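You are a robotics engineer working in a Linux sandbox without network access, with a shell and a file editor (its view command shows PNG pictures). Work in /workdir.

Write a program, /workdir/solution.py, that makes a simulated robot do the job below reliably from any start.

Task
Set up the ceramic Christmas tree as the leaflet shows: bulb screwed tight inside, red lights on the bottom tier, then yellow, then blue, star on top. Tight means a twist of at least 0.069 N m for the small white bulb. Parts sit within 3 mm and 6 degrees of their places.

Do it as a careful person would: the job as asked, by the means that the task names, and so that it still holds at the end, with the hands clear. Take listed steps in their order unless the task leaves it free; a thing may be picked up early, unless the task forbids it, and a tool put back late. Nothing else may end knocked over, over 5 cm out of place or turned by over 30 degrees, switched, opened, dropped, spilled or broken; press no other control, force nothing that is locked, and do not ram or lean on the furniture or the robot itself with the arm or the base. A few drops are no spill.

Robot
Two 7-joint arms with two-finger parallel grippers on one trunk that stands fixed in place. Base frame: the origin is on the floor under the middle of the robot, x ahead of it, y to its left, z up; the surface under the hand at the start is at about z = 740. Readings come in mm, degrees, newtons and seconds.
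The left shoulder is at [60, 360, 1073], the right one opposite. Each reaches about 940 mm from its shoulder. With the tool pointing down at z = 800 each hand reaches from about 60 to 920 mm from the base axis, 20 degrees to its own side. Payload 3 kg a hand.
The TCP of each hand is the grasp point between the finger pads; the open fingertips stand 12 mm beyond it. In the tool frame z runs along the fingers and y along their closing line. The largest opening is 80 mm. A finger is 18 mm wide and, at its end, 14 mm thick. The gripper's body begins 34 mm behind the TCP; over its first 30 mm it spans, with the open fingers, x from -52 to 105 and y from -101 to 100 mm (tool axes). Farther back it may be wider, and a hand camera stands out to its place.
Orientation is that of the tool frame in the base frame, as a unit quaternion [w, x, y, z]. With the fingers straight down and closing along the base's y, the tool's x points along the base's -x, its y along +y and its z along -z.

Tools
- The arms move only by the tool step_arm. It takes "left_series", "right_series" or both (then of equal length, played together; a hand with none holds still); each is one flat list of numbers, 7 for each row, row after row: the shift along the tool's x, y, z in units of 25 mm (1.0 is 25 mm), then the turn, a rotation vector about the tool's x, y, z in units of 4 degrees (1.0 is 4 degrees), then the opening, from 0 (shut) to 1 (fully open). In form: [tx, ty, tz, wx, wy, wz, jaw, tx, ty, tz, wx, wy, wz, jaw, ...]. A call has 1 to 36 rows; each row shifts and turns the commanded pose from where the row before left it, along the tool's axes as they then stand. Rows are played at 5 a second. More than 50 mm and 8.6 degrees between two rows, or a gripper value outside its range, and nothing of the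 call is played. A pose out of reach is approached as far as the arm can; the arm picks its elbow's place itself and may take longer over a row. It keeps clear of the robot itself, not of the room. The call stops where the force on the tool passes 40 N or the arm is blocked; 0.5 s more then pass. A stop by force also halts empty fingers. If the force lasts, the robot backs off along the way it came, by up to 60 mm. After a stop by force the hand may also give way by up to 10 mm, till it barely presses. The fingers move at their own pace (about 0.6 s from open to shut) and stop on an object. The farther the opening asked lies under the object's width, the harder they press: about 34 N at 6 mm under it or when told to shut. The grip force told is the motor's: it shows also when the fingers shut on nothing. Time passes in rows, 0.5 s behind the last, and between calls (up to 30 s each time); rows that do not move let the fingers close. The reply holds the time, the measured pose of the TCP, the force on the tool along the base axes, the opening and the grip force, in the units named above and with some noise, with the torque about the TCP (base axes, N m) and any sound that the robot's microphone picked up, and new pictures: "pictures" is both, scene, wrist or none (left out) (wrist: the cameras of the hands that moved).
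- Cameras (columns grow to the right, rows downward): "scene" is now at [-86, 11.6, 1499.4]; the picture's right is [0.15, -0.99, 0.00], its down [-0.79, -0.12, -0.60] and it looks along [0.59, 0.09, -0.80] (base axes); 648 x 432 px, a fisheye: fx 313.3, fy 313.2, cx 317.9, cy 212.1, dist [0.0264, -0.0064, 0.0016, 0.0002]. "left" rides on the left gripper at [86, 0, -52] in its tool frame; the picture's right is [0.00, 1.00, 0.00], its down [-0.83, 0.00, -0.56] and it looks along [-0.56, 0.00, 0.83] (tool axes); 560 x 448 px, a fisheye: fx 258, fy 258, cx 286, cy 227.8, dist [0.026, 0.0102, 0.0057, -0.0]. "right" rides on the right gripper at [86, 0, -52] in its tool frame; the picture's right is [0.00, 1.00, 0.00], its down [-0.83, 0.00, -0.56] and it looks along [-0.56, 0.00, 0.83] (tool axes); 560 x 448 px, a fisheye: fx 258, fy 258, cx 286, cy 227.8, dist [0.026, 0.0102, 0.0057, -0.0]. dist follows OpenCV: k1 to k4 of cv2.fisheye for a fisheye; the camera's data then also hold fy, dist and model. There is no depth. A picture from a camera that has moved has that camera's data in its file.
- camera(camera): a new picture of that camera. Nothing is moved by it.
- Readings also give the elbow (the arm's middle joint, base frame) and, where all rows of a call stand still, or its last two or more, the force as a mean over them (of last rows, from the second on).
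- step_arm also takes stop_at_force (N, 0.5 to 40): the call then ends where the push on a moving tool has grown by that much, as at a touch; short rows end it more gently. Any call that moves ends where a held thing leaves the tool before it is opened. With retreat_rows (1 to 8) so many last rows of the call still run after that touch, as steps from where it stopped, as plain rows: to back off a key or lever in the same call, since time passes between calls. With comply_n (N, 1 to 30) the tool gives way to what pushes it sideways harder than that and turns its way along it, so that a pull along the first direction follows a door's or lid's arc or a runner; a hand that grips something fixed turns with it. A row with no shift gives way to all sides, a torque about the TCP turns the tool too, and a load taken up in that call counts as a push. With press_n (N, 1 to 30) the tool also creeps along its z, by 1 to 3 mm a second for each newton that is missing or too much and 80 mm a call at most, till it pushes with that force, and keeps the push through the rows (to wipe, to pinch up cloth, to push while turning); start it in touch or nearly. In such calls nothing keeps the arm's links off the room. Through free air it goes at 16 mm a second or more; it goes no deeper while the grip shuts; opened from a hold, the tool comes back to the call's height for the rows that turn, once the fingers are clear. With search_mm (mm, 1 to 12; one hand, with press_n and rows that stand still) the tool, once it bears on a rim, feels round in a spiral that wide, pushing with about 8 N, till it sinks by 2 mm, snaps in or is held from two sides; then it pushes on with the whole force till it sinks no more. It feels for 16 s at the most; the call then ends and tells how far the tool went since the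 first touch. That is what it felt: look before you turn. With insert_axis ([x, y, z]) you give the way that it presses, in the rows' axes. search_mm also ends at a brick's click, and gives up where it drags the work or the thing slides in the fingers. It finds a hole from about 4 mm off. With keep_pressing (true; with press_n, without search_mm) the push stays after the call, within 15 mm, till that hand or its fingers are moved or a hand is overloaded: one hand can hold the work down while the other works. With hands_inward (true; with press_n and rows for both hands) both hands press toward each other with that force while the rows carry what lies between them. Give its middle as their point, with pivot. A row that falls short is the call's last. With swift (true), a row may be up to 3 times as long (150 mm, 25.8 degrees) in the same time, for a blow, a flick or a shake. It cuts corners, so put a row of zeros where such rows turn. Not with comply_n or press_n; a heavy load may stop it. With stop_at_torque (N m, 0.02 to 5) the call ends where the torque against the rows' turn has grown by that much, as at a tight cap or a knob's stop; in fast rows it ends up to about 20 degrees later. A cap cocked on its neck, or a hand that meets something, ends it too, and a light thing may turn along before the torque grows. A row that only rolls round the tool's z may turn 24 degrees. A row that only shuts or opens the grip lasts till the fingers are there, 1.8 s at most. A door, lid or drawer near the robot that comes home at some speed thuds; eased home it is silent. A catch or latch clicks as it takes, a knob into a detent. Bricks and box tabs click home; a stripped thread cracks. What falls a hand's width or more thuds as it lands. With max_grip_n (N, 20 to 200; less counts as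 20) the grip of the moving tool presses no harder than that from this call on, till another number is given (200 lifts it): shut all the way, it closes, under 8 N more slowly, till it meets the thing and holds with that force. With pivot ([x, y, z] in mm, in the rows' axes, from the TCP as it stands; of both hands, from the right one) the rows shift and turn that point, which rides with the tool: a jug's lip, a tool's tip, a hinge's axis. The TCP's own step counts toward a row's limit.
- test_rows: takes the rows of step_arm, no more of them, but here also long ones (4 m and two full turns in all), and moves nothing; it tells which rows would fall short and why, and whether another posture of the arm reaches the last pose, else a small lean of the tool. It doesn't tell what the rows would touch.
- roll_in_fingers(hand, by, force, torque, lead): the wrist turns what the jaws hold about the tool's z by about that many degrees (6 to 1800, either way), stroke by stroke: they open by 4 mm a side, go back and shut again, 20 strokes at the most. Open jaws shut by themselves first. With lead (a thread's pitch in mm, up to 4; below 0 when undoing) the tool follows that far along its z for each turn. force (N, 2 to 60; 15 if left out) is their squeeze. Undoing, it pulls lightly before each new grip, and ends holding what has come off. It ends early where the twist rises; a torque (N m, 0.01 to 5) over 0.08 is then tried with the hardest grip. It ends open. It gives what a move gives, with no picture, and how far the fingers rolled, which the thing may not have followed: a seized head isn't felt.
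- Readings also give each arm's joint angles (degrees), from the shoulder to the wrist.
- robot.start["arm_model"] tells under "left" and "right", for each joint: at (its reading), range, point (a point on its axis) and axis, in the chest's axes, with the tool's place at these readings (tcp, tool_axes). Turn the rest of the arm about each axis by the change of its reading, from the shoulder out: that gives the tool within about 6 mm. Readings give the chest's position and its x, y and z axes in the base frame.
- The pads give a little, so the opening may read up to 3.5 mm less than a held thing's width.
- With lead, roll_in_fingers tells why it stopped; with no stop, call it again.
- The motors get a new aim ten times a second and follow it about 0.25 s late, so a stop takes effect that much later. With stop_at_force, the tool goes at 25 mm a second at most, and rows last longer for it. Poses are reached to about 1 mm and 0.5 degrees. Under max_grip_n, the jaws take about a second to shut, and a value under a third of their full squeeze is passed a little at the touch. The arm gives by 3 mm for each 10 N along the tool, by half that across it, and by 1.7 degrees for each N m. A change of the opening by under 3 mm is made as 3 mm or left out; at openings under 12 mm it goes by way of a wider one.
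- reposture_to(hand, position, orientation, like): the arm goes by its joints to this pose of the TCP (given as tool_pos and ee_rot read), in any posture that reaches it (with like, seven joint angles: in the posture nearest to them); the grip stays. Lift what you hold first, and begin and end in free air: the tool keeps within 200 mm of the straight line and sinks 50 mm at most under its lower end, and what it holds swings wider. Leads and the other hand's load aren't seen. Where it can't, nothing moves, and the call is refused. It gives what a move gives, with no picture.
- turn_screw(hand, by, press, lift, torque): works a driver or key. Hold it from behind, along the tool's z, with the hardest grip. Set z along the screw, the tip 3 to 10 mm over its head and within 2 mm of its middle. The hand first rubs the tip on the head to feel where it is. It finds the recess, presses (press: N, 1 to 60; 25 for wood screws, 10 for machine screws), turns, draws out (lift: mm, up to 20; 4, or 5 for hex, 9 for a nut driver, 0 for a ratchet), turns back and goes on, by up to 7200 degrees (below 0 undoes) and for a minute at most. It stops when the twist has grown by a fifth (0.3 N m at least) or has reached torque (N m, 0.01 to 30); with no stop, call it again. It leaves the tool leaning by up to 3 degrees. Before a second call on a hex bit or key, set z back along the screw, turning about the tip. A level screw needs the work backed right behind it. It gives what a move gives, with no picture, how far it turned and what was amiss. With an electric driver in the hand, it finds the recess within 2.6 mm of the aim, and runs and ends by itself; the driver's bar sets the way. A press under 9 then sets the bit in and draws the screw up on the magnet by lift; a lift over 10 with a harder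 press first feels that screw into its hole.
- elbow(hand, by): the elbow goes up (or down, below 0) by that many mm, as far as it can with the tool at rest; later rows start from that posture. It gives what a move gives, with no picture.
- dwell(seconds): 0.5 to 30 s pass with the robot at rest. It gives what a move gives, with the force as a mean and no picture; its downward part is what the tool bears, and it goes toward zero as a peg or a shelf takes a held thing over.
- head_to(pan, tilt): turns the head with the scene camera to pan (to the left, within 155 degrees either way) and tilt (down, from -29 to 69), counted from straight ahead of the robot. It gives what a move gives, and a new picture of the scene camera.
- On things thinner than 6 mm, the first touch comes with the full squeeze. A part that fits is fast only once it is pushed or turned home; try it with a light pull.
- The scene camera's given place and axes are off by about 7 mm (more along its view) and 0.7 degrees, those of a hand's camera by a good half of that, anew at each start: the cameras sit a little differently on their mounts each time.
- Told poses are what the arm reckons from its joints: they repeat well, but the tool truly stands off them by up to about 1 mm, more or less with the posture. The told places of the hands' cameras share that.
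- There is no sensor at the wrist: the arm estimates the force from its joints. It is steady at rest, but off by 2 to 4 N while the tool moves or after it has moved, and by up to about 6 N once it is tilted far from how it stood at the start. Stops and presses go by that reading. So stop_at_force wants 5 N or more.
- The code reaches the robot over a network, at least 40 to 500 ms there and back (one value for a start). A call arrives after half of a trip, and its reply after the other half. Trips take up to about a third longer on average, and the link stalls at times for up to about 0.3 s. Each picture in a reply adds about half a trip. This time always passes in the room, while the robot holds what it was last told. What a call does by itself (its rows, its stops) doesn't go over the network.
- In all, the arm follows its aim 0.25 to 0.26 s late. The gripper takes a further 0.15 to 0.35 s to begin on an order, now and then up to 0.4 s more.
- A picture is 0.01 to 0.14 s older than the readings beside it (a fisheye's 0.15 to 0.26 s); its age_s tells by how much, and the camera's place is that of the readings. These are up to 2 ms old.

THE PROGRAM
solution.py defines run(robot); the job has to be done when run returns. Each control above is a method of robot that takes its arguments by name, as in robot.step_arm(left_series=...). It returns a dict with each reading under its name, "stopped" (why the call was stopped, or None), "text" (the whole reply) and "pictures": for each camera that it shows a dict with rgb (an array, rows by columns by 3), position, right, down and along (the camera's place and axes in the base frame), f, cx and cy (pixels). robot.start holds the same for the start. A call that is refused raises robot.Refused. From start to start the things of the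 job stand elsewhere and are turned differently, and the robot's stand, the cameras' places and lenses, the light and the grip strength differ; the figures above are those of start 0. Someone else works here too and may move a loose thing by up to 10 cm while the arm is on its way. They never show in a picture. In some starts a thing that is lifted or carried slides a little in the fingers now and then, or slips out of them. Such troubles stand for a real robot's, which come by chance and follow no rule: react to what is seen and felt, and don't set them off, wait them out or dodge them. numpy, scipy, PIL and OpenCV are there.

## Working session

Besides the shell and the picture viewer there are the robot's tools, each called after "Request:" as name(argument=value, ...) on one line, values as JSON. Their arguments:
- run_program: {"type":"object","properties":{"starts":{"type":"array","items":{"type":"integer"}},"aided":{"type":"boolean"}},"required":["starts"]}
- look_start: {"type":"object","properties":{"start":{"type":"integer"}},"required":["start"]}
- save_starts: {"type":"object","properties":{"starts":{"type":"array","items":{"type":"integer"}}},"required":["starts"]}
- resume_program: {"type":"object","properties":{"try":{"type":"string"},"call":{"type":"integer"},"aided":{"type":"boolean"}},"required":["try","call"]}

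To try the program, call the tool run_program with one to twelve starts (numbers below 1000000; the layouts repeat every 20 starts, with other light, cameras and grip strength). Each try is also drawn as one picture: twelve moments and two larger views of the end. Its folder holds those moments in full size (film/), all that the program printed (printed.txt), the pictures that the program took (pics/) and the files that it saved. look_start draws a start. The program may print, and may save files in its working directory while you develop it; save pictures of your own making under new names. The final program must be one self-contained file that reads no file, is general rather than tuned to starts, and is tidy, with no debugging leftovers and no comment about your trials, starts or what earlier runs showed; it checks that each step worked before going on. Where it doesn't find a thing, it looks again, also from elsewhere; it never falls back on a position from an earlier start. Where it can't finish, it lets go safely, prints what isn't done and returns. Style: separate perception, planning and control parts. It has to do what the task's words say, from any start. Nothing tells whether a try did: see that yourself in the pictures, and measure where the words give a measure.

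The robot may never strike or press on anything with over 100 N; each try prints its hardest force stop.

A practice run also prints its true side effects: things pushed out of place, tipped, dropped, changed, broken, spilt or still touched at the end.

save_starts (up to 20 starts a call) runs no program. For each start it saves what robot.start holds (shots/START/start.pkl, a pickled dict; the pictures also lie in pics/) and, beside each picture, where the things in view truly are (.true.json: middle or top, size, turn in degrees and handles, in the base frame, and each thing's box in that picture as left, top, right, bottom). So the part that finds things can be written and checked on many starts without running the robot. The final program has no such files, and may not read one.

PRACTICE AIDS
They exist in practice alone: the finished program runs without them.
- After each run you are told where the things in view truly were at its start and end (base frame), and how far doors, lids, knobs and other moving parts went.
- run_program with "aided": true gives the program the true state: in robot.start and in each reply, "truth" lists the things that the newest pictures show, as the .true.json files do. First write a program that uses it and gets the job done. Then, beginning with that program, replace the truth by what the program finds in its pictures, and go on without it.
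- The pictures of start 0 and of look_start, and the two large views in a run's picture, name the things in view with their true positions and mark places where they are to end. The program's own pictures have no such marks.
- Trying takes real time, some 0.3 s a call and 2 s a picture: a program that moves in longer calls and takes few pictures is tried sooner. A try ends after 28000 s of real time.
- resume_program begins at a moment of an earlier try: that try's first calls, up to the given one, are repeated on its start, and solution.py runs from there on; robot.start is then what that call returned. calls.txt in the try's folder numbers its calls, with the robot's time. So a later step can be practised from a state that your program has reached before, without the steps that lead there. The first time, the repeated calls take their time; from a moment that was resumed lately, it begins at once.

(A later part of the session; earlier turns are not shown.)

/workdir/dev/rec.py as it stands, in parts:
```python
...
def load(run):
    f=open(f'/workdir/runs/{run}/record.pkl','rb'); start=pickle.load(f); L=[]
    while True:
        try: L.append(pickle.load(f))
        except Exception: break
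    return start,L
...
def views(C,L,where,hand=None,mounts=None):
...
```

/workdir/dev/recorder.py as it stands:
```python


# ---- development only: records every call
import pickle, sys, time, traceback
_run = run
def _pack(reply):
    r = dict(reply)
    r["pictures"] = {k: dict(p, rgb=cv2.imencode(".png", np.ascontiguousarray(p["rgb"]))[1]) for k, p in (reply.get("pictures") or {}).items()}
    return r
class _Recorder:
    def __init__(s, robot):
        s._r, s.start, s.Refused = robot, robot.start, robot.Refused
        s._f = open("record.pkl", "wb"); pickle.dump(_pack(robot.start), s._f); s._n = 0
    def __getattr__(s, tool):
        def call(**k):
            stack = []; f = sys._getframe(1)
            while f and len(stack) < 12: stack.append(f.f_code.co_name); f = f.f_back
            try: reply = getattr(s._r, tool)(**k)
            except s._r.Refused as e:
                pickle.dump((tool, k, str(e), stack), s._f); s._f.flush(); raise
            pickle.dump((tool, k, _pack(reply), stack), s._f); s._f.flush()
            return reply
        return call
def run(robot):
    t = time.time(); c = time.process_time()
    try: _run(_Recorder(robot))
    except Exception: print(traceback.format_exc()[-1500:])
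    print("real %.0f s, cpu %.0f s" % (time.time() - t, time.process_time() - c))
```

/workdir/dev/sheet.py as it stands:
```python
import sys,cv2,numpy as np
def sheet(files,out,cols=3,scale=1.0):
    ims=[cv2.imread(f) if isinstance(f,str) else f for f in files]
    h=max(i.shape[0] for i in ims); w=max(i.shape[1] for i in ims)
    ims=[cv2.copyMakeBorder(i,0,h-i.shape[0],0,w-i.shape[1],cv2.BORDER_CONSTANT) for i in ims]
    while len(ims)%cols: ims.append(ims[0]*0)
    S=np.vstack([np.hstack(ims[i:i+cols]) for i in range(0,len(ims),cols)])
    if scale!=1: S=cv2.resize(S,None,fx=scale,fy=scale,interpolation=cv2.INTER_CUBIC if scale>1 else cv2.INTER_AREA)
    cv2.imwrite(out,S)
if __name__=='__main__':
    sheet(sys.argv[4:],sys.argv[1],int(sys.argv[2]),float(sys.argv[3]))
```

```bash
cd /workdir/dev; ls -la . src; cat build.sh; cat src/00_head.py src/10_geometry.py
```

```text
.:
total 10352
drwxr-xr-x 3 agent agent    4096 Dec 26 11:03 .
drwxr-xr-x 7 agent agent    4096 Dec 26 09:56 ..
-rw-r--r-- 1 agent agent 1804284 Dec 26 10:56 a.png
-rw-r--r-- 1 agent agent 1185127 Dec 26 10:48 b.png
-rw-r--r-- 1 agent agent     545 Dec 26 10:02 ba0.pkl
-rw-r--r-- 1 agent agent    2419 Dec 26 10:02 ba0.py
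-rw-r--r-- 1 agent agent    5389 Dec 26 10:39 ba1.pkl
-rw-r--r-- 1 agent agent    2999 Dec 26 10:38 ba1.py
-rw-r--r-- 1 agent agent    5389 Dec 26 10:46 ba2.pkl
-rw-r--r-- 1 agent agent    3024 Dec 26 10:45 ba2.py
-rwxr-xr-x 1 agent agent     290 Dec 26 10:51 build.sh
-rw-r--r-- 1 agent agent 2593355 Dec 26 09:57 c.png
-rw-r--r-- 1 agent agent   25351 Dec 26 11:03 cal2.pkl
-rw-r--r-- 1 agent agent    3020 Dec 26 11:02 cal2.py
-rw-r--r-- 1 agent agent    2688 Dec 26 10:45 cam.py
-rw-r--r-- 1 agent agent    1658 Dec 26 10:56 collect1.py
-rw-r--r-- 1 agent agent   26811 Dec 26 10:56 core.py
-rw-r--r-- 1 agent agent     739 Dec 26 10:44 fing0.py
-rw-r--r-- 1 agent agent    1085 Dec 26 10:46 fing1.pkl
-rw-r--r-- 1 agent agent    3028 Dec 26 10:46 fing1.py
-rw-r--r-- 1 agent agent    1183 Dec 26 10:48 geo0.py
-rw-r--r-- 1 agent agent    1189 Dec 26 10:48 geo1.py
-rw-r--r-- 1 agent agent     838 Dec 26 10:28 kin.py
-rw-r--r-- 1 agent agent    2743 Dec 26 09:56 lib0.py
-rw-r--r-- 1 agent agent    3243 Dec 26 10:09 lib1.py
-rw-r--r-- 1 agent agent    1067 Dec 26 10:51 rec.py
-rw-r--r-- 1 agent agent    1200 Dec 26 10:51 recorder.py
-rw-r--r-- 1 agent agent     654 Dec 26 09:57 sheet.py
-rw-r--r-- 1 agent agent  682344 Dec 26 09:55 sheet_left_0.jpg
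-rw-r--r-- 1 agent agent  189552 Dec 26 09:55 sheet_left_18.jpg
-rw-r--r-- 1 agent agent  724173 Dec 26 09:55 sheet_left_9.jpg
-rw-r--r-- 1 agent agent  621979 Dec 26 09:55 sheet_right_0.jpg
-rw-r--r-- 1 agent agent  176490 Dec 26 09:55 sheet_right_18.jpg
-rw-r--r-- 1 agent agent  608638 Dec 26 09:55 sheet_right_9.jpg
-rw-r--r-- 1 agent agent  804265 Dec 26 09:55 sheet_scene_0.jpg
-rw-r--r-- 1 agent agent  197814 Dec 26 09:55 sheet_scene_18.jpg
-rw-r--r-- 1 agent agent  813476 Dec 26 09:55 sheet_scene_9.jpg
drwxr-xr-x 2 agent agent    4096 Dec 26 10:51 src
-rw-r--r-- 1 agent agent     665 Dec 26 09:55 summ.py
-rw-r--r-- 1 agent agent     243 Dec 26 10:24 truth.py

src:
total 52
drwxr-xr-x 2 agent agent 4096 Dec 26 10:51 .
drwxr-xr-x 3 agent agent 4096 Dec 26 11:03 ..
-rw-r--r-- 1 agent agent  527 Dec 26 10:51 00_head.py
-rw-r--r-- 1 agent agent 6232 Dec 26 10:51 10_geometry.py
-rw-r--r-- 1 agent agent 4133 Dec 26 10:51 20_things.py
-rw-r--r-- 1 agent agent 1693 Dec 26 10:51 30_perception.py
-rw-r--r-- 1 agent agent 9945 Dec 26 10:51 40_planning.py
-rw-r--r-- 1 agent agent 4281 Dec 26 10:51 50_control.py
#!/bin/bash
# build.sh [final | extra files...]
cd /workdir/dev
cat src/*.py > core.py
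if [ "$1" = final ]; then cp core.py ../solution.py; else cat core.py "$@" recorder.py > ../solution.py; fi
python3 -c "import ast;ast.parse(open('/workdir/solution.py').read())" && wc -l ../solution.py
"""Sets up the ceramic Christmas tree: bulb, tree, red, yellow and blue lights, star.

Lengths are in mm and angles in degrees. The file has five parts: geometry and the
shapes of the things, perception, planning, control, and the job that ties them together.
"""
import itertools

import cv2
import numpy as np
from scipy import ndimage
from scipy.optimize import least_squares
from scipy.spatial.transform import Rotation


class Setback(Exception):
    """A step did not work; it may be tried again after another look."""


# ======================================================================================
# Geometry
# ======================================================================================

X, Y, Z = np.eye(3)


def unit(v):
    return v / (np.linalg.norm(v, axis=-1, keepdims=True) + 1e-12)


def turn(axis, angle=1.0):
    return Rotation.from_rotvec(np.asarray(axis, float) * angle, degrees=True).as_matrix()


def angle_between(a, b):
    return np.degrees(np.arccos(np.clip(unit(a) @ unit(b), -1, 1)))


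def heading_of(v):
    return np.degrees(np.arctan2(v[1], v[0]))


def flat_distance(a, b):
    return np.hypot(a[0] - b[0], a[1] - b[1])


def grid(*axes):
    """All combinations of the values, one per row."""
    return np.stack(np.meshgrid(*axes, indexing="ij"), -1).reshape(-1, len(axes)).astype(float)


def ring(radius, height, count=20, first=0.0):
    a = np.radians(first + np.arange(count) * 360 / count)
    return np.stack([radius * np.cos(a), radius * np.sin(a), np.full(count, height)], 1)


class Pose:
    """A frame: its origin p and its axes, the columns of R."""

    def __init__(self, p=(0, 0, 0), R=np.eye(3)):
        self.p, self.R = np.array(p, float), np.array(R, float)

    @classmethod
    def along(cls, p, axis):
        """The frame whose z is the axis and whose y is level."""
        axis = unit(axis)
        y = Y if axis[2] > 0.9999 else unit(np.cross(axis, Z))
        return cls(p, np.stack([np.cross(y, axis), y, axis], 1))

    @property
    def axis(self):
        return self.R[:, 2]

    @property
    def tilt(self):
        return angle_between(self.axis, Z)

    def __matmul__(self, other):
        return Pose(self.apply(other.p), self.R @ other.R)

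    def inverse(self):
        return Pose(-self.R.T @ self.p, self.R.T)

    def apply(self, points):
        return np.asarray(points, float) @ self.R.T + self.p

    def local(self, points):
        return (np.asarray(points, float) - self.p) @ self.R

    def moved(self, shift):
        """Shifted along the base axes."""
        return Pose(self.p + shift, self.R)

    def stepped(self, shift=(0, 0, 0), rotation=(0, 0, 0)):
        """Shifted along and turned about its own axes."""
        return self @ Pose(shift, turn(rotation))

    def step_to(self, other):
        """The shift and the rotation vector, in its own axes, that lead to the other pose."""
        rotation = Rotation.from_matrix(self.R.T @ other.R).as_rotvec(degrees=True)
        return self.local(other.p), rotation

    def path_to(self, other, shift_step, turn_step):
        """Evenly spaced poses up to and with the other one."""
        shift, rotation = self.step_to(other)
        count = 1 + int(max(np.linalg.norm(shift) / shift_step,
                            np.linalg.norm(rotation) / turn_step))
        return [self.stepped(shift * k / count, rotation * k / count) for k in range(1, count + 1)]


class Block:
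    """A box, between two corners."""

    def __init__(self, low, high, frame=Pose()):
        self.low, self.high = np.minimum(low, high), np.maximum(low, high)
        self.frame = frame
        self.pieces = [frame.apply(grid(*zip(self.low, self.high)))]

    def distance(self, points):
        local = self.frame.local(points)
        outside = np.maximum(self.low - local, local - self.high)
        return np.linalg.norm(np.maximum(outside, 0), axis=-1) + np.minimum(outside.max(-1), 0)

    def surface(self, spacing):
        points = grid(*[np.linspace(a, b, 2 + int((b - a) / spacing))
                        for a, b in zip(self.low, self.high)])
        return self.frame.apply(points[((points == self.low) | (points == self.high)).any(1)])


class Lathe:
    """A solid of revolution about z, made of convex sections of (radius, height) points."""

    BORDER = 30

    def __init__(self, *sections):
        self.pieces = [np.vstack([ring(r, h, 20 if r < 15 else 40) for r, h in section])
                       for section in sections]
        radius, self.height = np.vstack(sections).max(0)
        self.cell = 0.2 if radius < 15 else 0.5
        size = np.array([self.height + 2 * self.BORDER, radius + self.BORDER]) / self.cell
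        solid = np.zeros(size.astype(int), np.uint8)
        for section in sections:
            outline = np.array([(0, section[0][1]), *section, (0, section[-1][1])], float)
            cv2.fillPoly(solid, [np.int32(np.round((outline + (0, self.BORDER)) / self.cell))], 1)
        self.field = self.cell * (ndimage.distance_transform_edt(1 - solid)
                                  - ndimage.distance_transform_edt(solid))

    def distance(self, points):
        at = np.stack([points[..., 2] + self.BORDER, np.hypot(points[..., 0], points[..., 1])], -1)
        cell = np.clip(at / self.cell + 0.5, 0, np.array(self.field.shape) - 1).astype(int)
        beyond = np.linalg.norm(at - cell * self.cell, axis=-1)
        return self.field[cell[..., 0], cell[..., 1]] + np.maximum(beyond - self.cell, 0)


class Union:
    """Several shapes as one; its outline may be given apart from them."""

    def __init__(self, shapes, pieces=None):
        self.shapes = shapes
        self.pieces = pieces or [piece for shape in shapes for piece in shape.pieces]

    def distance(self, points):
        return np.min([shape.distance(points) for shape in self.shapes], axis=0)


class Balls:
    def __init__(self, centres, radii):
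        self.centres, self.radii = centres, radii
        self.pieces = [centres + radii[:, None], centres - radii[:, None]]

    def distance(self, points):
        gaps = np.linalg.norm(points[..., None, :] - self.centres, axis=-1) - self.radii
        return gaps.min(-1)


class Thing:
    """A shape that stands somewhere. A floor is a thing that others rest on."""

    def __init__(self, name, shape, pose, floor=False):
        self.name, self.shape, self.pose, self.floor = name, shape, pose, floor

    def points(self):
        return self.pose.apply(np.vstack(self.shape.pieces))

    @property
    def middle(self):
        corners = np.vstack(self.shape.pieces)
        return self.pose.apply((corners.min(0) + corners.max(0)) / 2)

    def distance(self, points):
        return self.shape.distance(self.pose.local(points))
```

```bash
cd /workdir/dev; cat src/20_things.py src/30_perception.py
```

```text
# ======================================================================================
# The things of the job and the hand. A part's origin is the middle of its lower end.
# ======================================================================================

PEG = Lathe([(1.9, 0), (2.3, 0.7), (2.3, 11)],
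            [(5.0, 11), (5.8, 13), (5.8, 23.5), (4.9, 28), (3.2, 31.5), (0.6, 34.2)])
BULB = Lathe([(4.5, 0), (5.7, 1.5), (5.7, 13)],
             [(6.5, 13), (9.2, 19), (10.5, 27), (9.9, 34), (7.2, 41), (3.8, 45.3), (1, 47)])
BASE = Lathe([(62, 0), (62, 6), (48, 24)], [(48, 24), (50, 30), (49, 34)], [(29, 34), (29, 42)])
TREE = Lathe([(86, 0), (88, 8), (60, 35)], [(60, 35), (68, 42), (38, 75)],
             [(38, 75), (45, 84), (21, 114)], [(21, 114), (27, 120), (12.5, 150)],
             [(12.5, 150), (17.5, 156), (7, 187)])
STEM_LENGTH = 11
SOCKET_HEIGHT = 39          # the mouth of the lamp socket, over the base's foot
TREE_SEAT = 34              # the tree's foot, over the base's foot
STAR_MIDDLE = 35


def star_shape():
    """A five-pointed star in the x-z plane, on a collar and a stem."""
    def corner(radius, angle, y):
        return (radius * np.sin(np.radians(angle)), y,
                STAR_MIDDLE + radius * np.cos(np.radians(angle)))

    arms = [np.array([corner(r, a + da, side * y) for side in (-1, 1)
                      for r, da, y in ((21, 0, 2.5), (9.5, -36, 2.5), (9.5, 36, 2.5), (0, 0, 5))])
            for a in range(0, 360, 72)]
    foot = Lathe([(1.9, 0), (2.3, 0.7), (2.3, 11)], [(5, 11), (5, 25)])
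    return Union([foot, Block((-20, -5, 18), (20, 5, 56))], foot.pieces + arms)


STAR = star_shape()

# The mouths of the holes in the tree's frame. The star stands along the tree's x.
HOLES = np.vstack([ring(81.5, 16.5, 5, -90), ring(59.3, 57.7, 4, 45), ring(39.7, 97.4, 3, -90),
                   [(0, 0, 186)]])
HOLE_PARTS = ["red"] * 5 + ["yellow"] * 4 + ["blue"] * 3 + ["star"]
COLOURS = ("red", "yellow", "blue")
SHAPES = {"red": PEG, "yellow": PEG, "blue": PEG, "star": STAR, "bulb": BULB, "base": BASE,
          "tree": TREE}

# The tray's frame: the middle of its felt, with y along it and the racks toward -y.
FELT_HEIGHT = 9
FELT = Block((-130, -421, -FELT_HEIGHT), (130, 421, 0))
TRAY_RIMS = [Block((-130, -421, 0), (-124, 421, 2)), Block((124, -421, 0), (130, 421, 2)),
             Block((-130, -421, 0), (130, -415, 2)), Block((-130, 415, 0), (130, 421, 2))]
TRAY_RACKS = [Block((32, -280, 0), (58, -140, 14)), Block((-28, -330, 0), (-2, -140, 14)),
              Block((-88, -380, 0), (-62, -140, 14)), Block((30, -380, 0), (70, -340, 14)),
              Block((-90, 345, 0), (-50, 385, 16))]
STAR_IN_BLOCK = Pose((50, -360, 3), turn(Z, 90))
TABLE = Block((-3000, -3000, -500), (3000, 3000, 0))

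# The leaflet's frame: the middle of its lower edge, with x toward its back.
LEAFLET_SLOPE = Pose(R=turn(Y, 20))
LEAFLET_SIZE = (400, 283)
LEAFLET = Union([Block((0, -LEAFLET_SIZE[0] / 2, 0), (4, LEAFLET_SIZE[0] / 2, LEAFLET_SIZE[1]),
                       LEAFLET_SLOPE), Block((30, -200, 0), (150, 200, 80))])

DOWN = np.diag([-1.0, 1.0, -1.0])
FULLY_OPEN = 80
CAMERA_MOUNT = Pose((86, 0, -52), turn(Y, -34.3) @ turn(Z, 90))


def pointing(heading, lean=0.0):
    """Fingers down, the camera facing the heading; a positive lean lowers the camera."""
    return turn(Z, heading) @ turn(Y, -lean) @ DOWN


def finger_blocks(opening):
    """The fingertips first, then their shanks, in the tool frame."""
    y = opening / 2
    return [Block((-x, side * (y + inner), low), (x, side * (y + outer), high))
            for x, inner, outer, low, high in ((9, 0, 14.5, -6, 12), (10, 6, 21, -14, -6),
                                               (10.5, 11, 27, -36, -14))
            for side in (-1, 1)]


HAND_BLOCKS = [Block((-22, -101, -50), (22, 101, -34)), Block((-32, -103, -103), (32, 103, -50)),
               Block((-52, -22, -82), (-30, 22, -44)), Block((27, -12, -100), (90, 12, -66)),
               Block((-16, -13, -26), (16, 17, 4), CAMERA_MOUNT),
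               Block((-44, -44, -160), (44, 44, -103)), Block((-30, -90, -160), (30, 90, -105))]


# ======================================================================================
# Perception
# ======================================================================================

class View:
    """A picture of a hand's fisheye camera, with the pose it was taken from."""

    def __init__(self, picture, tool, mount, opening):
        self.picture, self.tool, self.mount, self.opening = picture, tool, mount, opening
        self.rgb = np.asarray(picture["rgb"])
        self.camera = tool @ mount
        self.focus = np.array([picture["f"], picture["fy"]])
        self.centre = np.array([picture["cx"], picture["cy"]])
        self.lens = [*np.asarray(picture["dist"])[::-1], 1]
        self.maps = {}

    def pixel(self, local):
        """Where points given in the camera's frame show."""
        off_axis = np.hypot(local[..., 0], local[..., 1]) + 1e-9
        angle = np.arctan2(off_axis, local[..., 2])
        scale = angle * np.polyval(self.lens, angle ** 2) / off_axis
        return local[..., :2] * scale[..., None] * self.focus + self.centre

    def project(self, points):
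        return self.pixel(self.camera.local(points))

    def rays(self, pixels):
        flat = (np.asarray(pixels, float) - self.centre) / self.focus
        angle = bent = np.linalg.norm(flat, axis=-1, keepdims=True) + 1e-9
        for _ in range(6):
            angle = bent / np.polyval(self.lens, angle ** 2)
        return np.concatenate([flat / bent * np.sin(angle), np.cos(angle)], -1) @ self.camera.R.T

    def on_level(self, pixels, height):
        rays = self.rays(pixels)
        return self.camera.p + rays * (height - self.camera.p[2]) / np.minimum(rays[..., 2:], -1e-3)
```

```bash
cd /workdir/dev; cat src/40_planning.py src/50_control.py
```

```text
# ======================================================================================
# Planning: postures, clearances, paths and grips
# ======================================================================================

class Arm:
    """The kinematics of one arm, for many postures at once."""

    NEUTRAL = np.array([10, 10, 5, 110, 0, 70, -45.0])
    PULL = np.array([120, 120, 90, 200, 110, 200, 300.0])
    COMFORT = np.array([(-120, 120), (-70, 70), (-120, 120), (50, 150), (-120, 120), (30, 150),
                        (-185, 95.0)])
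    SEEDS = np.array([NEUTRAL, (50, 30, -40, 100, 50, 70, 0), (-30, 30, 50, 100, -50, 70, 0)])
    RADII = np.array([55, 55, 60, 55, 55, 80, 80, 80, 90, 80.0])

    def __init__(self, start, side):
        model = start["arm_model"][side]
        chest = Pose(start["chest position"], np.transpose(start["chest axes"]))
        self.zero = np.array(model["at"], float)
        self.limits = np.array(model["range"], float) + (6, -6)
        self.limits[3, 0], self.limits[5, 0] = 25, 12    # neither stretched nor a straight wrist
        self.points = chest.apply(model["point"])
        self.axes = unit(np.array(model["axis"]) @ chest.R.T)
        self.cross = np.array([np.cross(np.eye(3), axis) for axis in self.axes])
        self.tool = chest @ Pose(model["tcp"],
                                 Rotation.from_matrix(np.transpose(model["tool_axes"])).as_matrix())

    def chain(self, q):
        """The tool's places and orientations, and the joints' points and axes."""
        a = np.radians(q - self.zero)[..., None, None]
        turns = np.eye(3) + np.sin(a) * self.cross + (1 - np.cos(a)) * (self.cross @ self.cross)
        R, shift = np.tile(np.eye(3), (len(q), 1, 1)), np.zeros((len(q), 3))
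        points, axes = np.empty((len(q), 7, 3)), np.empty((len(q), 7, 3))
        for i in range(7):
            points[:, i], axes[:, i] = R @ self.points[i] + shift, R @ self.axes[i]
            R = R @ turns[:, i]
            shift = points[:, i] - R @ self.points[i]
        return R @ self.tool.p + shift, R @ self.tool.R, points, axes

    def pose(self, q):
        p, R, _, _ = self.chain(q[None])
        return Pose(p[0], R[0])

    def balls(self, q):
        """The middles of balls that cover the wrist, the forearm and the upper arm."""
        p, R, points, axes = self.chain(q)
        shoulder, elbow, wrist = points[:, 1], points[:, 3], points[:, 5]
        return np.stack([p - 180 * R[..., 2], p - 230 * R[..., 2], wrist,
                         wrist - 55 * axes[:, 5], wrist + 55 * axes[:, 5],
                         *[wrist + t * (elbow - wrist) for t in (0.3, 0.5, 0.75, 1)],
                         (shoulder + elbow) / 2], 1)

    def strain(self, q):
        """How awkward the postures are, and the slope of that."""
        over = (q - np.clip(q, *self.COMFORT.T)) / 15
        off = (q - self.NEUTRAL) / self.PULL
        return (over ** 2 + off ** 2).sum(1), 2 * over / 15 + 2 * off / self.PULL

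    def settle(self, p, R, q, steps, easing):
        """Moves postures onto the poses; gives them with their strain, infinite if they fail."""
        q, middle = q.copy(), self.limits[6].mean()
        for step in range(steps + 1):
            at, facing, points, axes = self.chain(q)
            error = np.hstack([(p - at) / 300,
                               Rotation.from_matrix(R @ facing.swapaxes(1, 2)).as_rotvec()])
            if step == steps:
                break
            J = np.concatenate([np.cross(axes, at[:, None] - points) / 300, axes], 2)
            ease = np.clip(-self.strain(q)[1] * easing * (step < steps - 4), -0.15, 0.15)
            rest = error - np.einsum("nij,ni->nj", J, ease)
            weights = np.linalg.solve(J.swapaxes(1, 2) @ J + 0.002 * np.eye(6), rest[..., None])
            change = ease + (J @ weights)[..., 0]
            q += np.degrees(change / np.maximum(1, np.abs(change).max(1, keepdims=True) / 0.5))
            q[:, 6] = (q[:, 6] - middle + 180) % 360 - 180 + middle
            q[:, :6] = np.clip(q[:, :6], *self.limits[:6].T)
        reached = (np.abs(error).max(1) < 0.003) & (np.abs(q[:, 6] - middle)
                                                    < self.limits[6, 1] - middle)
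        return q, np.where(reached, self.strain(q)[0], np.inf)

    def solve(self, p, R):
        """The least awkward posture for each pose."""
        count, seeds = len(p), len(self.SEEDS)
        q, strain = self.settle(np.repeat(p, seeds, 0), np.repeat(R, seeds, 0),
                                np.tile(self.SEEDS, (count, 1)), 30, 3.0)
        best = np.arange(count) * seeds + strain.reshape(count, seeds).argmin(1)
        return q[best], strain[best]


class Space:
    """The room as one hand finds it: obstacles, its opening, and what it carries."""

    BODY = np.vstack([block.surface(14) for block in HAND_BLOCKS])
    BODY_MARGIN, ARM_MARGIN, FAR = 4, 8, 30

    def __init__(self, arm, things, opening, load=None):
        self.arm, self.things = arm, things
        blocks = finger_blocks(opening)
        fingers = [b.surface(4) for b in blocks[:2]] + [b.surface(8) for b in blocks[2:]]
        near = np.vstack(fingers + ([load.points()] if load else []))
        self.cloud = np.vstack([near, self.BODY])
        self.margins = np.r_[np.zeros(len(near)), np.full(len(self.BODY), self.BODY_MARGIN)]

    def gaps(self, points, margins):
        """For each set of points, its least gap to the obstacles and that to the floors."""
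        flat, margins = points.reshape(-1, 3), np.tile(margins, len(points))
        reach = margins.max() + self.FAR
        gaps = np.full((2, len(flat)), float(self.FAR))
        low, high = flat.min(0) - reach, flat.max(0) + reach
        for thing in self.things:
            corners = thing.points()
            first, last = corners.min(0), corners.max(0)
            if (first > high).any() or (last < low).any():
                continue
            near = np.flatnonzero(flat[:, 2] < last[2] + reach)
            for i in (0, 1):
                near = near[(flat[near, i] > first[i] - reach) & (flat[near, i] < last[i] + reach)]
            if len(near):
                row = gaps[int(thing.floor)]
                row[near] = np.minimum(row[near], thing.distance(flat[near]) - margins[near])
        return gaps.reshape(2, len(points), -1).min(2)

    def hand_gaps(self, p, R):
        return self.gaps(self.cloud @ R.swapaxes(1, 2) + p[:, None], self.margins)

    def arm_gap(self, q):
        return self.gaps(self.arm.balls(q), self.arm.RADII + self.ARM_MARGIN).min(0)

    def posture_gap(self, q):
        return np.minimum(self.hand_gaps(*self.arm.chain(q)[:2]).min(0), self.arm_gap(q))

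    def rate(self, routes, least=1.0, ample=6.0):
        """Rates routes, which are lists of tool poses of one length, passed in straight lines.

        Gives a score for each (minus infinity if it can't be done) and its first posture.
        """
        p = np.array([[pose.p for pose in route] for route in routes])
        R = np.array([[pose.R for pose in route] for route in routes])
        gap, strain = np.full(len(routes), float(ample)), np.zeros(len(routes))
        q = np.zeros((len(routes), 7))
        for k in reversed(range(p.shape[1])):
            live = np.flatnonzero(gap >= least)
            if len(live):
                to_things, to_floors = self.hand_gaps(p[live, k], R[live, k])
                gap[live] = np.minimum(gap[live], np.where(to_floors > 0.3, to_things, -np.inf))
        live = np.flatnonzero(gap >= least)
        for k in reversed(range(p.shape[1])):
            if not len(live):
                break
            if k == p.shape[1] - 1:
                found, cost = self.arm.solve(p[live, k], R[live, k])
            else:
                found, cost = self.arm.settle(p[live, k], R[live, k], q[live], 8, 0.0)
                cost[np.abs(found - q[live]).max(1) > 100] = np.inf
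            cost[self.arm_gap(found) < 0] = np.inf
            q[live], strain[live] = found, np.maximum(strain[live], cost)
            live = live[np.isfinite(cost)]
        return np.where(gap >= least, gap - ample - strain, -np.inf), q

    def transit(self, start, goal):
        """Postures that lead from one to the other by straight moves of the joints."""
        wanted = min(20, *self.posture_gap(np.array([start, goal]))) - 2

        def clear(*postures):
            return all(self.posture_gap(np.linspace(a, b, 2 + int(np.abs(b - a).max() / 3))).min()
                       >= wanted for a, b in zip(postures, postures[1:]))

        def raised(q, height):
            pose = self.arm.pose(q)
            p = np.array([[*pose.p[:2], max(height, pose.p[2] + 10)]])
            return self.arm.settle(p, pose.R[None], q[None], 12, 0.0)[0][0]

        if clear(start, goal):
            return [goal]
        lowest = min(self.arm.pose(q).p[2] for q in (start, goal))
        heights = lowest + np.array([50, 100, 170, 250, 330])
        for height in heights:
            first, last = raised(start, height), raised(goal, height)
            for way in ([first], [last], [first, last]):
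                if clear(start, *way, goal):
                    return [*way, goal]
        random = np.random.default_rng(0)
        for _ in range(150):
            first, last = (raised(q, random.choice(heights)) for q in (start, goal))
            between = np.clip((first + last) / 2 + random.normal(0, 25, 7), *self.arm.limits.T)
            if clear(first, between, last) and clear(start, first) and clear(last, goal):
                return [first, between, last, goal]
        raise Setback("there is no free way for the arm")


def arm_as_things(arm, q, pose, opening):
    """An arm with its hand, as obstacles for the other one."""
    return [Thing("arm", Balls(arm.balls(q[None])[0], arm.RADII), Pose()),
            *[Thing("hand", block, pose) for block in HAND_BLOCKS + finger_blocks(opening)]]


# ======================================================================================
# Control
# ======================================================================================

class Link:
    """Calls the robot and keeps its newest readings."""

    def __init__(self, robot):
        self.robot, self.readings = robot, dict(robot.start)

    def call(self, tool, **arguments):
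        try:
            reply = getattr(self.robot, tool)(**arguments)
        except self.robot.Refused as refusal:
            raise Setback(f"{tool} was refused: {refusal}") from None
        self.readings.update(reply)
        return reply


class Hand:
    """One arm with its gripper and its camera."""

    ROWS_PER_CALL = 36
    LONGEST_SWING = 50      # of any joint but the last, in one change of posture

    def __init__(self, link, side):
        self.link, self.side = link, side
        self.arm = Arm(link.robot.start, side)
        self.mount = CAMERA_MOUNT
        self.opening = FULLY_OPEN
        self.load = None    # the thing it holds, with its pose in the tool frame

    def reading(self, name):
        return np.array(self.link.readings[f"{self.side}_{name}"], float)

    @property
    def pose(self):
        w, x, y, z = self.reading("ee_rot")
        return Pose(self.reading("tool_pos"), Rotation.from_quat([x, y, z, w]).as_matrix())

    @property
    def posture(self):
        return self.reading("joint angles")

    @property
    def width(self):
        return float(self.reading("grip_width"))

    def play(self, steps, pictures="none", **options):
        """Plays steps (shift, rotation); gives the last reply."""
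        rows = [[*shift / 25, *rotation / 4, self.opening / FULLY_OPEN]
                for shift, rotation in steps]
        for first in range(0, len(rows), self.ROWS_PER_CALL):
            batch = rows[first:first + self.ROWS_PER_CALL]
            reply = self.link.call(
                "step_arm", **{f"{self.side}_series": np.ravel(batch).tolist()}, **options,
                pictures=pictures if first + len(batch) == len(rows) else "none")
            if reply["stopped"]:
                break
        return reply

    def steps_through(self, poses, step, turn_step):
        path = [self.pose]
        for pose in poses:
            path += path[-1].path_to(pose, step, turn_step)
        return [a.step_to(b) for a, b in zip(path, path[1:])]

    def pause(self, rows):
        return [(np.zeros(3), np.zeros(3))] * rows

    def move(self, *poses, step=25, turn_step=8, settle=0, **options):
        """Goes through the poses in straight lines."""
        reply = self.play(self.steps_through(poses, step, turn_step) + self.pause(settle), **options)
        if reply["stopped"]:
            raise Setback(f"the {self.side} hand was stopped: {reply['stopped']}")
        return reply

    def feel(self, *poses, force=7, step=5):
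        """Goes slowly through the poses till it meets something; tells how far it fell short."""
        self.play(self.steps_through(poses, step, 4), stop_at_force=force)
        return np.linalg.norm(poses[-1].p - self.pose.p)

    def follow(self, postures):
        """Goes by the joints through the postures."""
        for goal in postures:
            start = self.posture
            count = 1 + int(np.abs(goal - start)[:6].max() / self.LONGEST_SWING)
            for q in np.linspace(start, goal, count + 1)[1:]:
                pose = self.arm.pose(q)
                x, y, z, w = Rotation.from_matrix(pose.R).as_quat().tolist()
                reply = self.link.call("reposture_to", hand=self.side, position=pose.p.tolist(),
                                       orientation=[w, x, y, z], like=q.tolist())
                if reply["stopped"] or np.linalg.norm(self.pose.p - pose.p) > 10:
                    raise Setback(f"the {self.side} arm didn't arrive: {reply['stopped']}")

    def set_opening(self, opening, **options):
        self.opening = opening
        self.play(self.pause(1), **options)

    def look(self, *poses, **options):
        """Goes through the poses, comes to rest and takes a picture."""
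        reply = self.move(*poses, settle=2, pictures="wrist", **options)
        return View(reply["pictures"][self.side], self.pose, self.mount, self.width)
```

```bash
cd /workdir/dev; cat collect1.py rec.py recorder.py truth.py fing1.py
```

```text
def run(robot):
    link=Link(robot); hands={s:Hand(link,s) for s in('left','right')}; sg={'left':1,'right':-1}
    T=robot.start['truth']
    slab=[Thing('slab',TABLE,Pose((0,0,975)))]
    def go(h,pose,things=slab):
        o=hands['left' if h.side=='right' else 'right']
        sp=Space(h.arm,things+arm_as_things(o.arm,o.posture,o.pose,o.opening),h.opening)
        s,q=sp.rate([[pose]])
        if not np.isfinite(s[0]): return False
        h.follow(sp.transit(h.posture,q[0]))
        e=np.abs(h.posture-q[0]).max()
        if e>5: print('posture off',h.side,q[0].round(),h.posture.round())
        return True
    def campose(p,az,el,): return Pose(p,pointing(az,55.7-el)@CAMERA_MOUNT.R)@CAMERA_MOUNT.inverse()
    def calib(h):
        go(h,campose((340,sg[h.side]*200,1130),0,115))
        for w in (20,50,80):
            h.set_opening(w); h.look()
    def survey(h):
        for x,y,el in((440,400,80),(620,390,90),(590,130,80),(430,110,75)):
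            if go(h,campose((x,sg[h.side]*y,1135),0,el)): h.look()
    def tree(h):
        t=[t for t in T if t['name']=='ceramic tree'][0]; c=np.array(t['centre'])
        for az,el,d in((0,90,(0,0,1100)),(-60,70,(-30,40,1085)),(-120,80,(40,60,1110)),(60,60,(-60,-90,1080)),(-20,50,(-150,-70,1090)),(-20,100,(-100,0,1150)),(-150,65,(30,-40,1100)),(0,70,(0,-150,1100))):
            if go(h,campose((c[0]+d[0],c[1]+d[1],d[2]),az*sg[h.side],el)): h.look()
    rest=lambda h:go(h,Pose((330,sg[h.side]*520,1150),DOWN))
    for h in hands.values(): h.move(Pose((*h.pose.p[:2],1120),h.pose.R))
    for h in hands.values(): rest(h)
    for h in hands.values():
        calib(h); survey(h); tree(h); rest(h)
import pickle,cv2,numpy as np,sys
sys.path.insert(0,'/workdir/dev')
np.set_printoptions(suppress=True,linewidth=200)
def unpack(r):
    if isinstance(r,str): return r
    r=dict(r); r['pictures']={k:dict(p,rgb=cv2.imdecode(p['rgb'],1)) for k,p in r['pictures'].items()}; return r
def load(run):
    f=open(f'/workdir/runs/{run}/record.pkl','rb'); start=pickle.load(f); L=[]
    while True:
        try: L.append(pickle.load(f))
        except Exception: break
    return start,L
def toolpose(C,r,h):
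    w,x,y,z=r[h+'_ee_rot']; return C.Pose(r[h+'_tool_pos'],C.Rotation.from_quat([x,y,z,w]).as_matrix())
def views(C,L,where,hand=None,mounts=None):
    out=[]
    for i,(tool,k,r,stack) in enumerate(L):
        if isinstance(r,str) or where not in stack or not r['pictures']: continue
        r=unpack(r)
        for h,p in r['pictures'].items():
            if h=='scene' or (hand and h!=hand): continue
            v=C.View(p,toolpose(C,r,h),mounts[h] if mounts else C.CAMERA_MOUNT,r[h+'_grip_width']); v.side=h; v.call=i+1; v.reply=r; out.append(v)
    return out


# ---- development only: records every call
import pickle, sys, time, traceback
_run = run
def _pack(reply):
    r = dict(reply)
    r["pictures"] = {k: dict(p, rgb=cv2.imencode(".png", np.ascontiguousarray(p["rgb"]))[1]) for k, p in (reply.get("pictures") or {}).items()}
    return r
class _Recorder:
    def __init__(s, robot):
        s._r, s.start, s.Refused = robot, robot.start, robot.Refused
        s._f = open("record.pkl", "wb"); pickle.dump(_pack(robot.start), s._f); s._n = 0
    def __getattr__(s, tool):
        def call(**k):
            stack = []; f = sys._getframe(1)
            while f and len(stack) < 12: stack.append(f.f_code.co_name); f = f.f_back
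            try: reply = getattr(s._r, tool)(**k)
            except s._r.Refused as e:
                pickle.dump((tool, k, str(e), stack), s._f); s._f.flush(); raise
            pickle.dump((tool, k, _pack(reply), stack), s._f); s._f.flush()
            return reply
        return call
def run(robot):
    t = time.time(); c = time.process_time()
    try: _run(_Recorder(robot))
    except Exception: print(traceback.format_exc()[-1500:])
    print("real %.0f s, cpu %.0f s" % (time.time() - t, time.process_time() - c))
import json
def truth(s):
    th={}
    for c in ['scene','left','right']:
        for t in json.load(open(f'/workdir/shots/{s}/pics/000_{c}.true.json'))['things']:
            th[(t['name'],tuple(t['centre']))]=t
    return list(th.values())
import sys; sys.path.insert(0,'/workdir/dev')
from sheet import *; from cam import *
from scipy.optimize import least_squares
from scipy import ndimage as ni
np.set_printoptions(suppress=True,linewidth=200)
BA=pickle.load(open('dev/ba2.pkl','rb'))
# edges: (a,b,polarity dir) in finger frame (x, y from inner face, z)
def edges(m):
    xf,yp,yo,zt,zb,ys0,ys1,yu,xb,zh=m
    return [((xf,yp,-4),(xf,yp,7),(0,1,0)),((xf,yo,-4),(xf,yo,7),(0,-1,0)),((xf,2,zt),(xf,8,zt),(0,0,1)),
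            ((xf,ys0,-9),(xf,ys1,-20),(0,-1,0)),((xf,yu,-24),(xf,yu,-29),(0,-1,0)),((xb,1.5,zb),(xb,7,zb),(-1,0,0))]
M0=np.array([9,9.5,14.6,9.5,-6,17.6,25.2,26.7,-9,0])
def pts(m,w,n=6):
    P=[];N=[];T=[]
    for a,b,nn in edges(m):
        for sg in(1,-1):
            t=np.linspace(0,1,n)[:,None]; X=np.array(a)*(1-t)+np.array(b)*t+[0,w/2,0]; f=np.array([1,sg,1])
            P.append(X*f); N.append(np.tile(np.array(nn)*f,(n,1))); T.append(np.tile((np.array(b)-a)*f,(n,1)))
    return np.vstack(P),np.vstack(N),np.vstack(T)
def normals(c,P,N,T):
    u=c.proj(P); t=c.proj(P+T*0.01)-u; t/=np.linalg.norm(t,axis=1)[:,None]; n=np.c_[-t[:,1],t[:,0]]
    n*=np.sign(((c.proj(P+N*0.1)-u)*n).sum(1))[:,None]; return u,n
def gray(p): return cv2.GaussianBlur(np.sqrt(p['rgb'].astype(np.float32).mean(2)),(0,0),0.7)
D={}
for (st,h),(d,X,t) in BA.items():
    A=[intool(p) for p in pickle.load(open(f'runs/013_start{st}/shots.pkl','rb')) if p['tag']=='jaw' and p['cam']==h][1:]
    for p in A: p['g']=gray(p); p['w']=p['state'][h+'_grip_width']
    D[st,h]=A
def measure(p,m,d,r):
    c=Cam(p,d); u,n=normals(c,*pts(m,p['w'])); s=np.arange(-r,r+.01,.25)
    Q=u[:,None]+s[None,:,None]*n[:,None]
    v=ni.map_coordinates(p['g'],[Q[...,1],Q[...,0]],order=3); g=np.gradient(v,axis=1); g=ni.gaussian_filter1d(g,2,axis=1)
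    k=np.clip(g.argmax(1),1,len(s)-2); i=np.arange(len(k)); a,b,cc=g[i,k-1],g[i,k],g[i,k+1]
    off=s[k]+0.25*np.clip(0.5*(a-cc)/(a-2*b+cc-1e-9),-1,1)
    return u+off[:,None]*n,n,b>0.08
keys=list(D); ds=np.array([BA[k][0] for k in keys]); d0=ds.copy(); m=M0.copy()
for r in (7,5,3,2,2):
    obs=[[measure(p,m,d,r) for p in D[k]] for k,d in zip(keys,ds)]
    def res1(k,i,d,m):
        return np.concatenate([((Cam(p,d).proj(pts(m,p['w'])[0])-u)*n).sum(1)*ok/0.3 for p,(u,n,ok) in zip(D[k],obs[i])])
    def res(x):
        m=x[:10]; d=x[10:].reshape(-1,6)
        return np.concatenate([res1(k,i,d[i],m) for i,k in enumerate(keys)]+[((d-d0)/[.6,.6,2.5,.1,.1,.15]).ravel(),(m-M0)/3])
    R=least_squares(res,np.r_[m,ds.ravel()],loss='soft_l1',max_nfev=8); m=R.x[:10]; ds=R.x[10:].reshape(-1,6)
    print(r,np.median(abs(R.fun))*.3,m.round(2))
for i,k in enumerate(keys):
    # own fit with zero prior
    r=least_squares(lambda d:np.r_[res1(k,i,d,m),d/[3,3,5,.3,.3,.3]],ds[i],loss='soft_l1')
    p=D[k][0]
    def tcp(d): c=Cam(p,d); return (np.zeros(3)-c.pos)@c.R
    print(k,'BA',d0[i].round(2),'finger',r.x.round(2),'tcp diff(tool)',(MOUNT_R@(tcp(r.x)-tcp(d0[i]))).round(2))
pickle.dump((m,dict(zip(keys,ds))),open('dev/fing1.pkl','wb'))
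```

```bash
cd /workdir/dev; cat cal2.py; cat > v1.py <<'E'
from rec import *; import core as C
cal=pickle.load(open('cal2.pkl','rb'))
ims=[]
for run in ['014_start20','015_start23']:
    st,L=load(run)
    row=[]
    for v in views(C,L,'calib','left'):
        row.append(cv2.resize(v.rgb[:300,:],None,fx=1.1,fy=1.1))
    ims.append(np.hstack(row))
cv2.imwrite('a.png',np.vstack(ims)[...,::-1])
print(list(cal)[:3], v.picture.keys())
E
python3 v1.py
```

```text
import sys; sys.path.insert(0,'/workdir/dev')
from rec import *; import core as C; from truth import truth
from core import Pose,ndimage as ni,least_squares
import glob
RUNS=sorted(p.split('/')[-1] for p in glob.glob('/workdir/runs/01[45]_start*'))
def blobs(v):
    w=v.rgb.astype(np.float32); w=np.minimum(w[...,0],w[...,1])*0.5+w[...,1]*0.5
    out=[]
    for sg in (1.0,1.5,2.2,3.2):
        g=cv2.GaussianBlur(w,(0,0),sg)
        xx=cv2.Sobel(g,-1,2,0,ksize=3)/4; yy=cv2.Sobel(g,-1,0,2,ksize=3)/4; xy=cv2.Sobel(g,-1,1,1,ksize=3)/4
        out.append(((xx+yy)/2-np.sqrt(((xx-yy)/2)**2+xy**2))*sg*sg)
    L=np.max(out,0); A=np.argmax(out,0); m=(L==ni.maximum_filter(L,7))&(L>5); r=[]
    for y,x in zip(*np.nonzero(m)):
        if 3<y<444 and 3<x<556:
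            l=out[A[y,x]]
            r.append((x+0.5*(l[y,x-1]-l[y,x+1])/(l[y,x-1]-2*l[y,x]+l[y,x+1]),y+0.5*(l[y-1,x]-l[y+1,x])/(l[y-1,x]-2*l[y,x]+l[y+1,x]),L[y,x]))
    return np.array(r)
def proj(v,d,X): return v.pixel((v.tool@C.CAMERA_MOUNT.stepped(d[:3],d[3:])).local(X))
RH=np.array([(x,-160-50*k,13.5) for x,n in((45,3),(-15,4),(-75,5)) for k in range(n)])
if __name__=='__main__':
  OUT={}
  for run in RUNS:
    st=int(run.split('start')[1]); s0,L=load(run); T=truth(st%20)
    t=[t for t in T if t['name']=='ceramic tree'][0]; star=[t for t in T if 'star' in t['name']][0]
    tray=Pose((*star['centre'][:2],752),C.turn(C.Z,star['yaw']+90))@Pose((-50,360,-3))
    X0=np.vstack([Pose((*t['centre'][:2],t['foot_top_z'][0]),C.turn(C.Z,t['yaw'])).apply(C.HOLES),tray.apply(RH)])
    for h in('left','right'):
        S=views(C,L,'tree',h)+views(C,L,'survey',h); Bs=[blobs(v) for v in S]
        def score(d,sg): return sum(np.exp(-(np.linalg.norm(proj(v,d,X0)[:,None]-b[None,:,:2],axis=2).min(1)/sg)**2/2).sum() for v,b in zip(S,Bs))
        rng=np.random.default_rng(0); d=np.zeros(6)
        for sg,amp in((5,4),(3,2),(2,1)):
            b0=score(d,sg)
            for _ in range(50):
                e=d+rng.normal(size=6)*np.array([1,1,1,.1,.1,.1])*amp; s_=score(e,sg)
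                if s_>b0: b0,d=s_,e
        X=X0.copy()
        for gate in (5,3,1.5,1.2):
            obs=[]
            for v,b in zip(S,Bs):
                w=v.camera.p-X; e=np.linalg.norm(proj(v,d,X)[:,None]-b[None,:,:2],axis=2)
                j=np.flatnonzero((w[:,2]/np.linalg.norm(w,axis=1)>0.65)&(e.min(1)<gate)); obs.append((j,b[e.argmin(1)[j],:2]))
            def res(p):
                X=p[6:].reshape(-1,3)
                return np.concatenate([(proj(v,p[:6],X[j])-u).ravel() for v,(j,u) in zip(S,obs)]+[(X-X0).ravel()*0.03,p[:6]*[.05,.05,.03,.5,.5,.5]])
            r=least_squares(res,np.r_[d,X.ravel()],loss='soft_l1',f_scale=0.5,max_nfev=10); d=r.x[:6]; X=r.x[6:].reshape(-1,3)
        cov=np.linalg.inv(r.jac.T@r.jac)*np.mean(r.fun**2)
        print(st,h,sum(len(j) for j,u in obs),'rms %.2f'%np.sqrt(np.mean(r.fun**2)),d.round(2),'sd',np.sqrt(np.diag(cov))[:6].round(2),flush=True)
        OUT[run,h]=(d,X,cov[:6,:6])
  pickle.dump(OUT,open('dev/cal2.pkl','wb'))
[('014_start20', 'left'), ('014_start20', 'right'), ('014_start21', 'left')] dict_keys(['position', 'right', 'down', 'along', 'f', 'cx', 'cy', 'fy', 'dist', 'model', 'age_s', 'rgb'])
```

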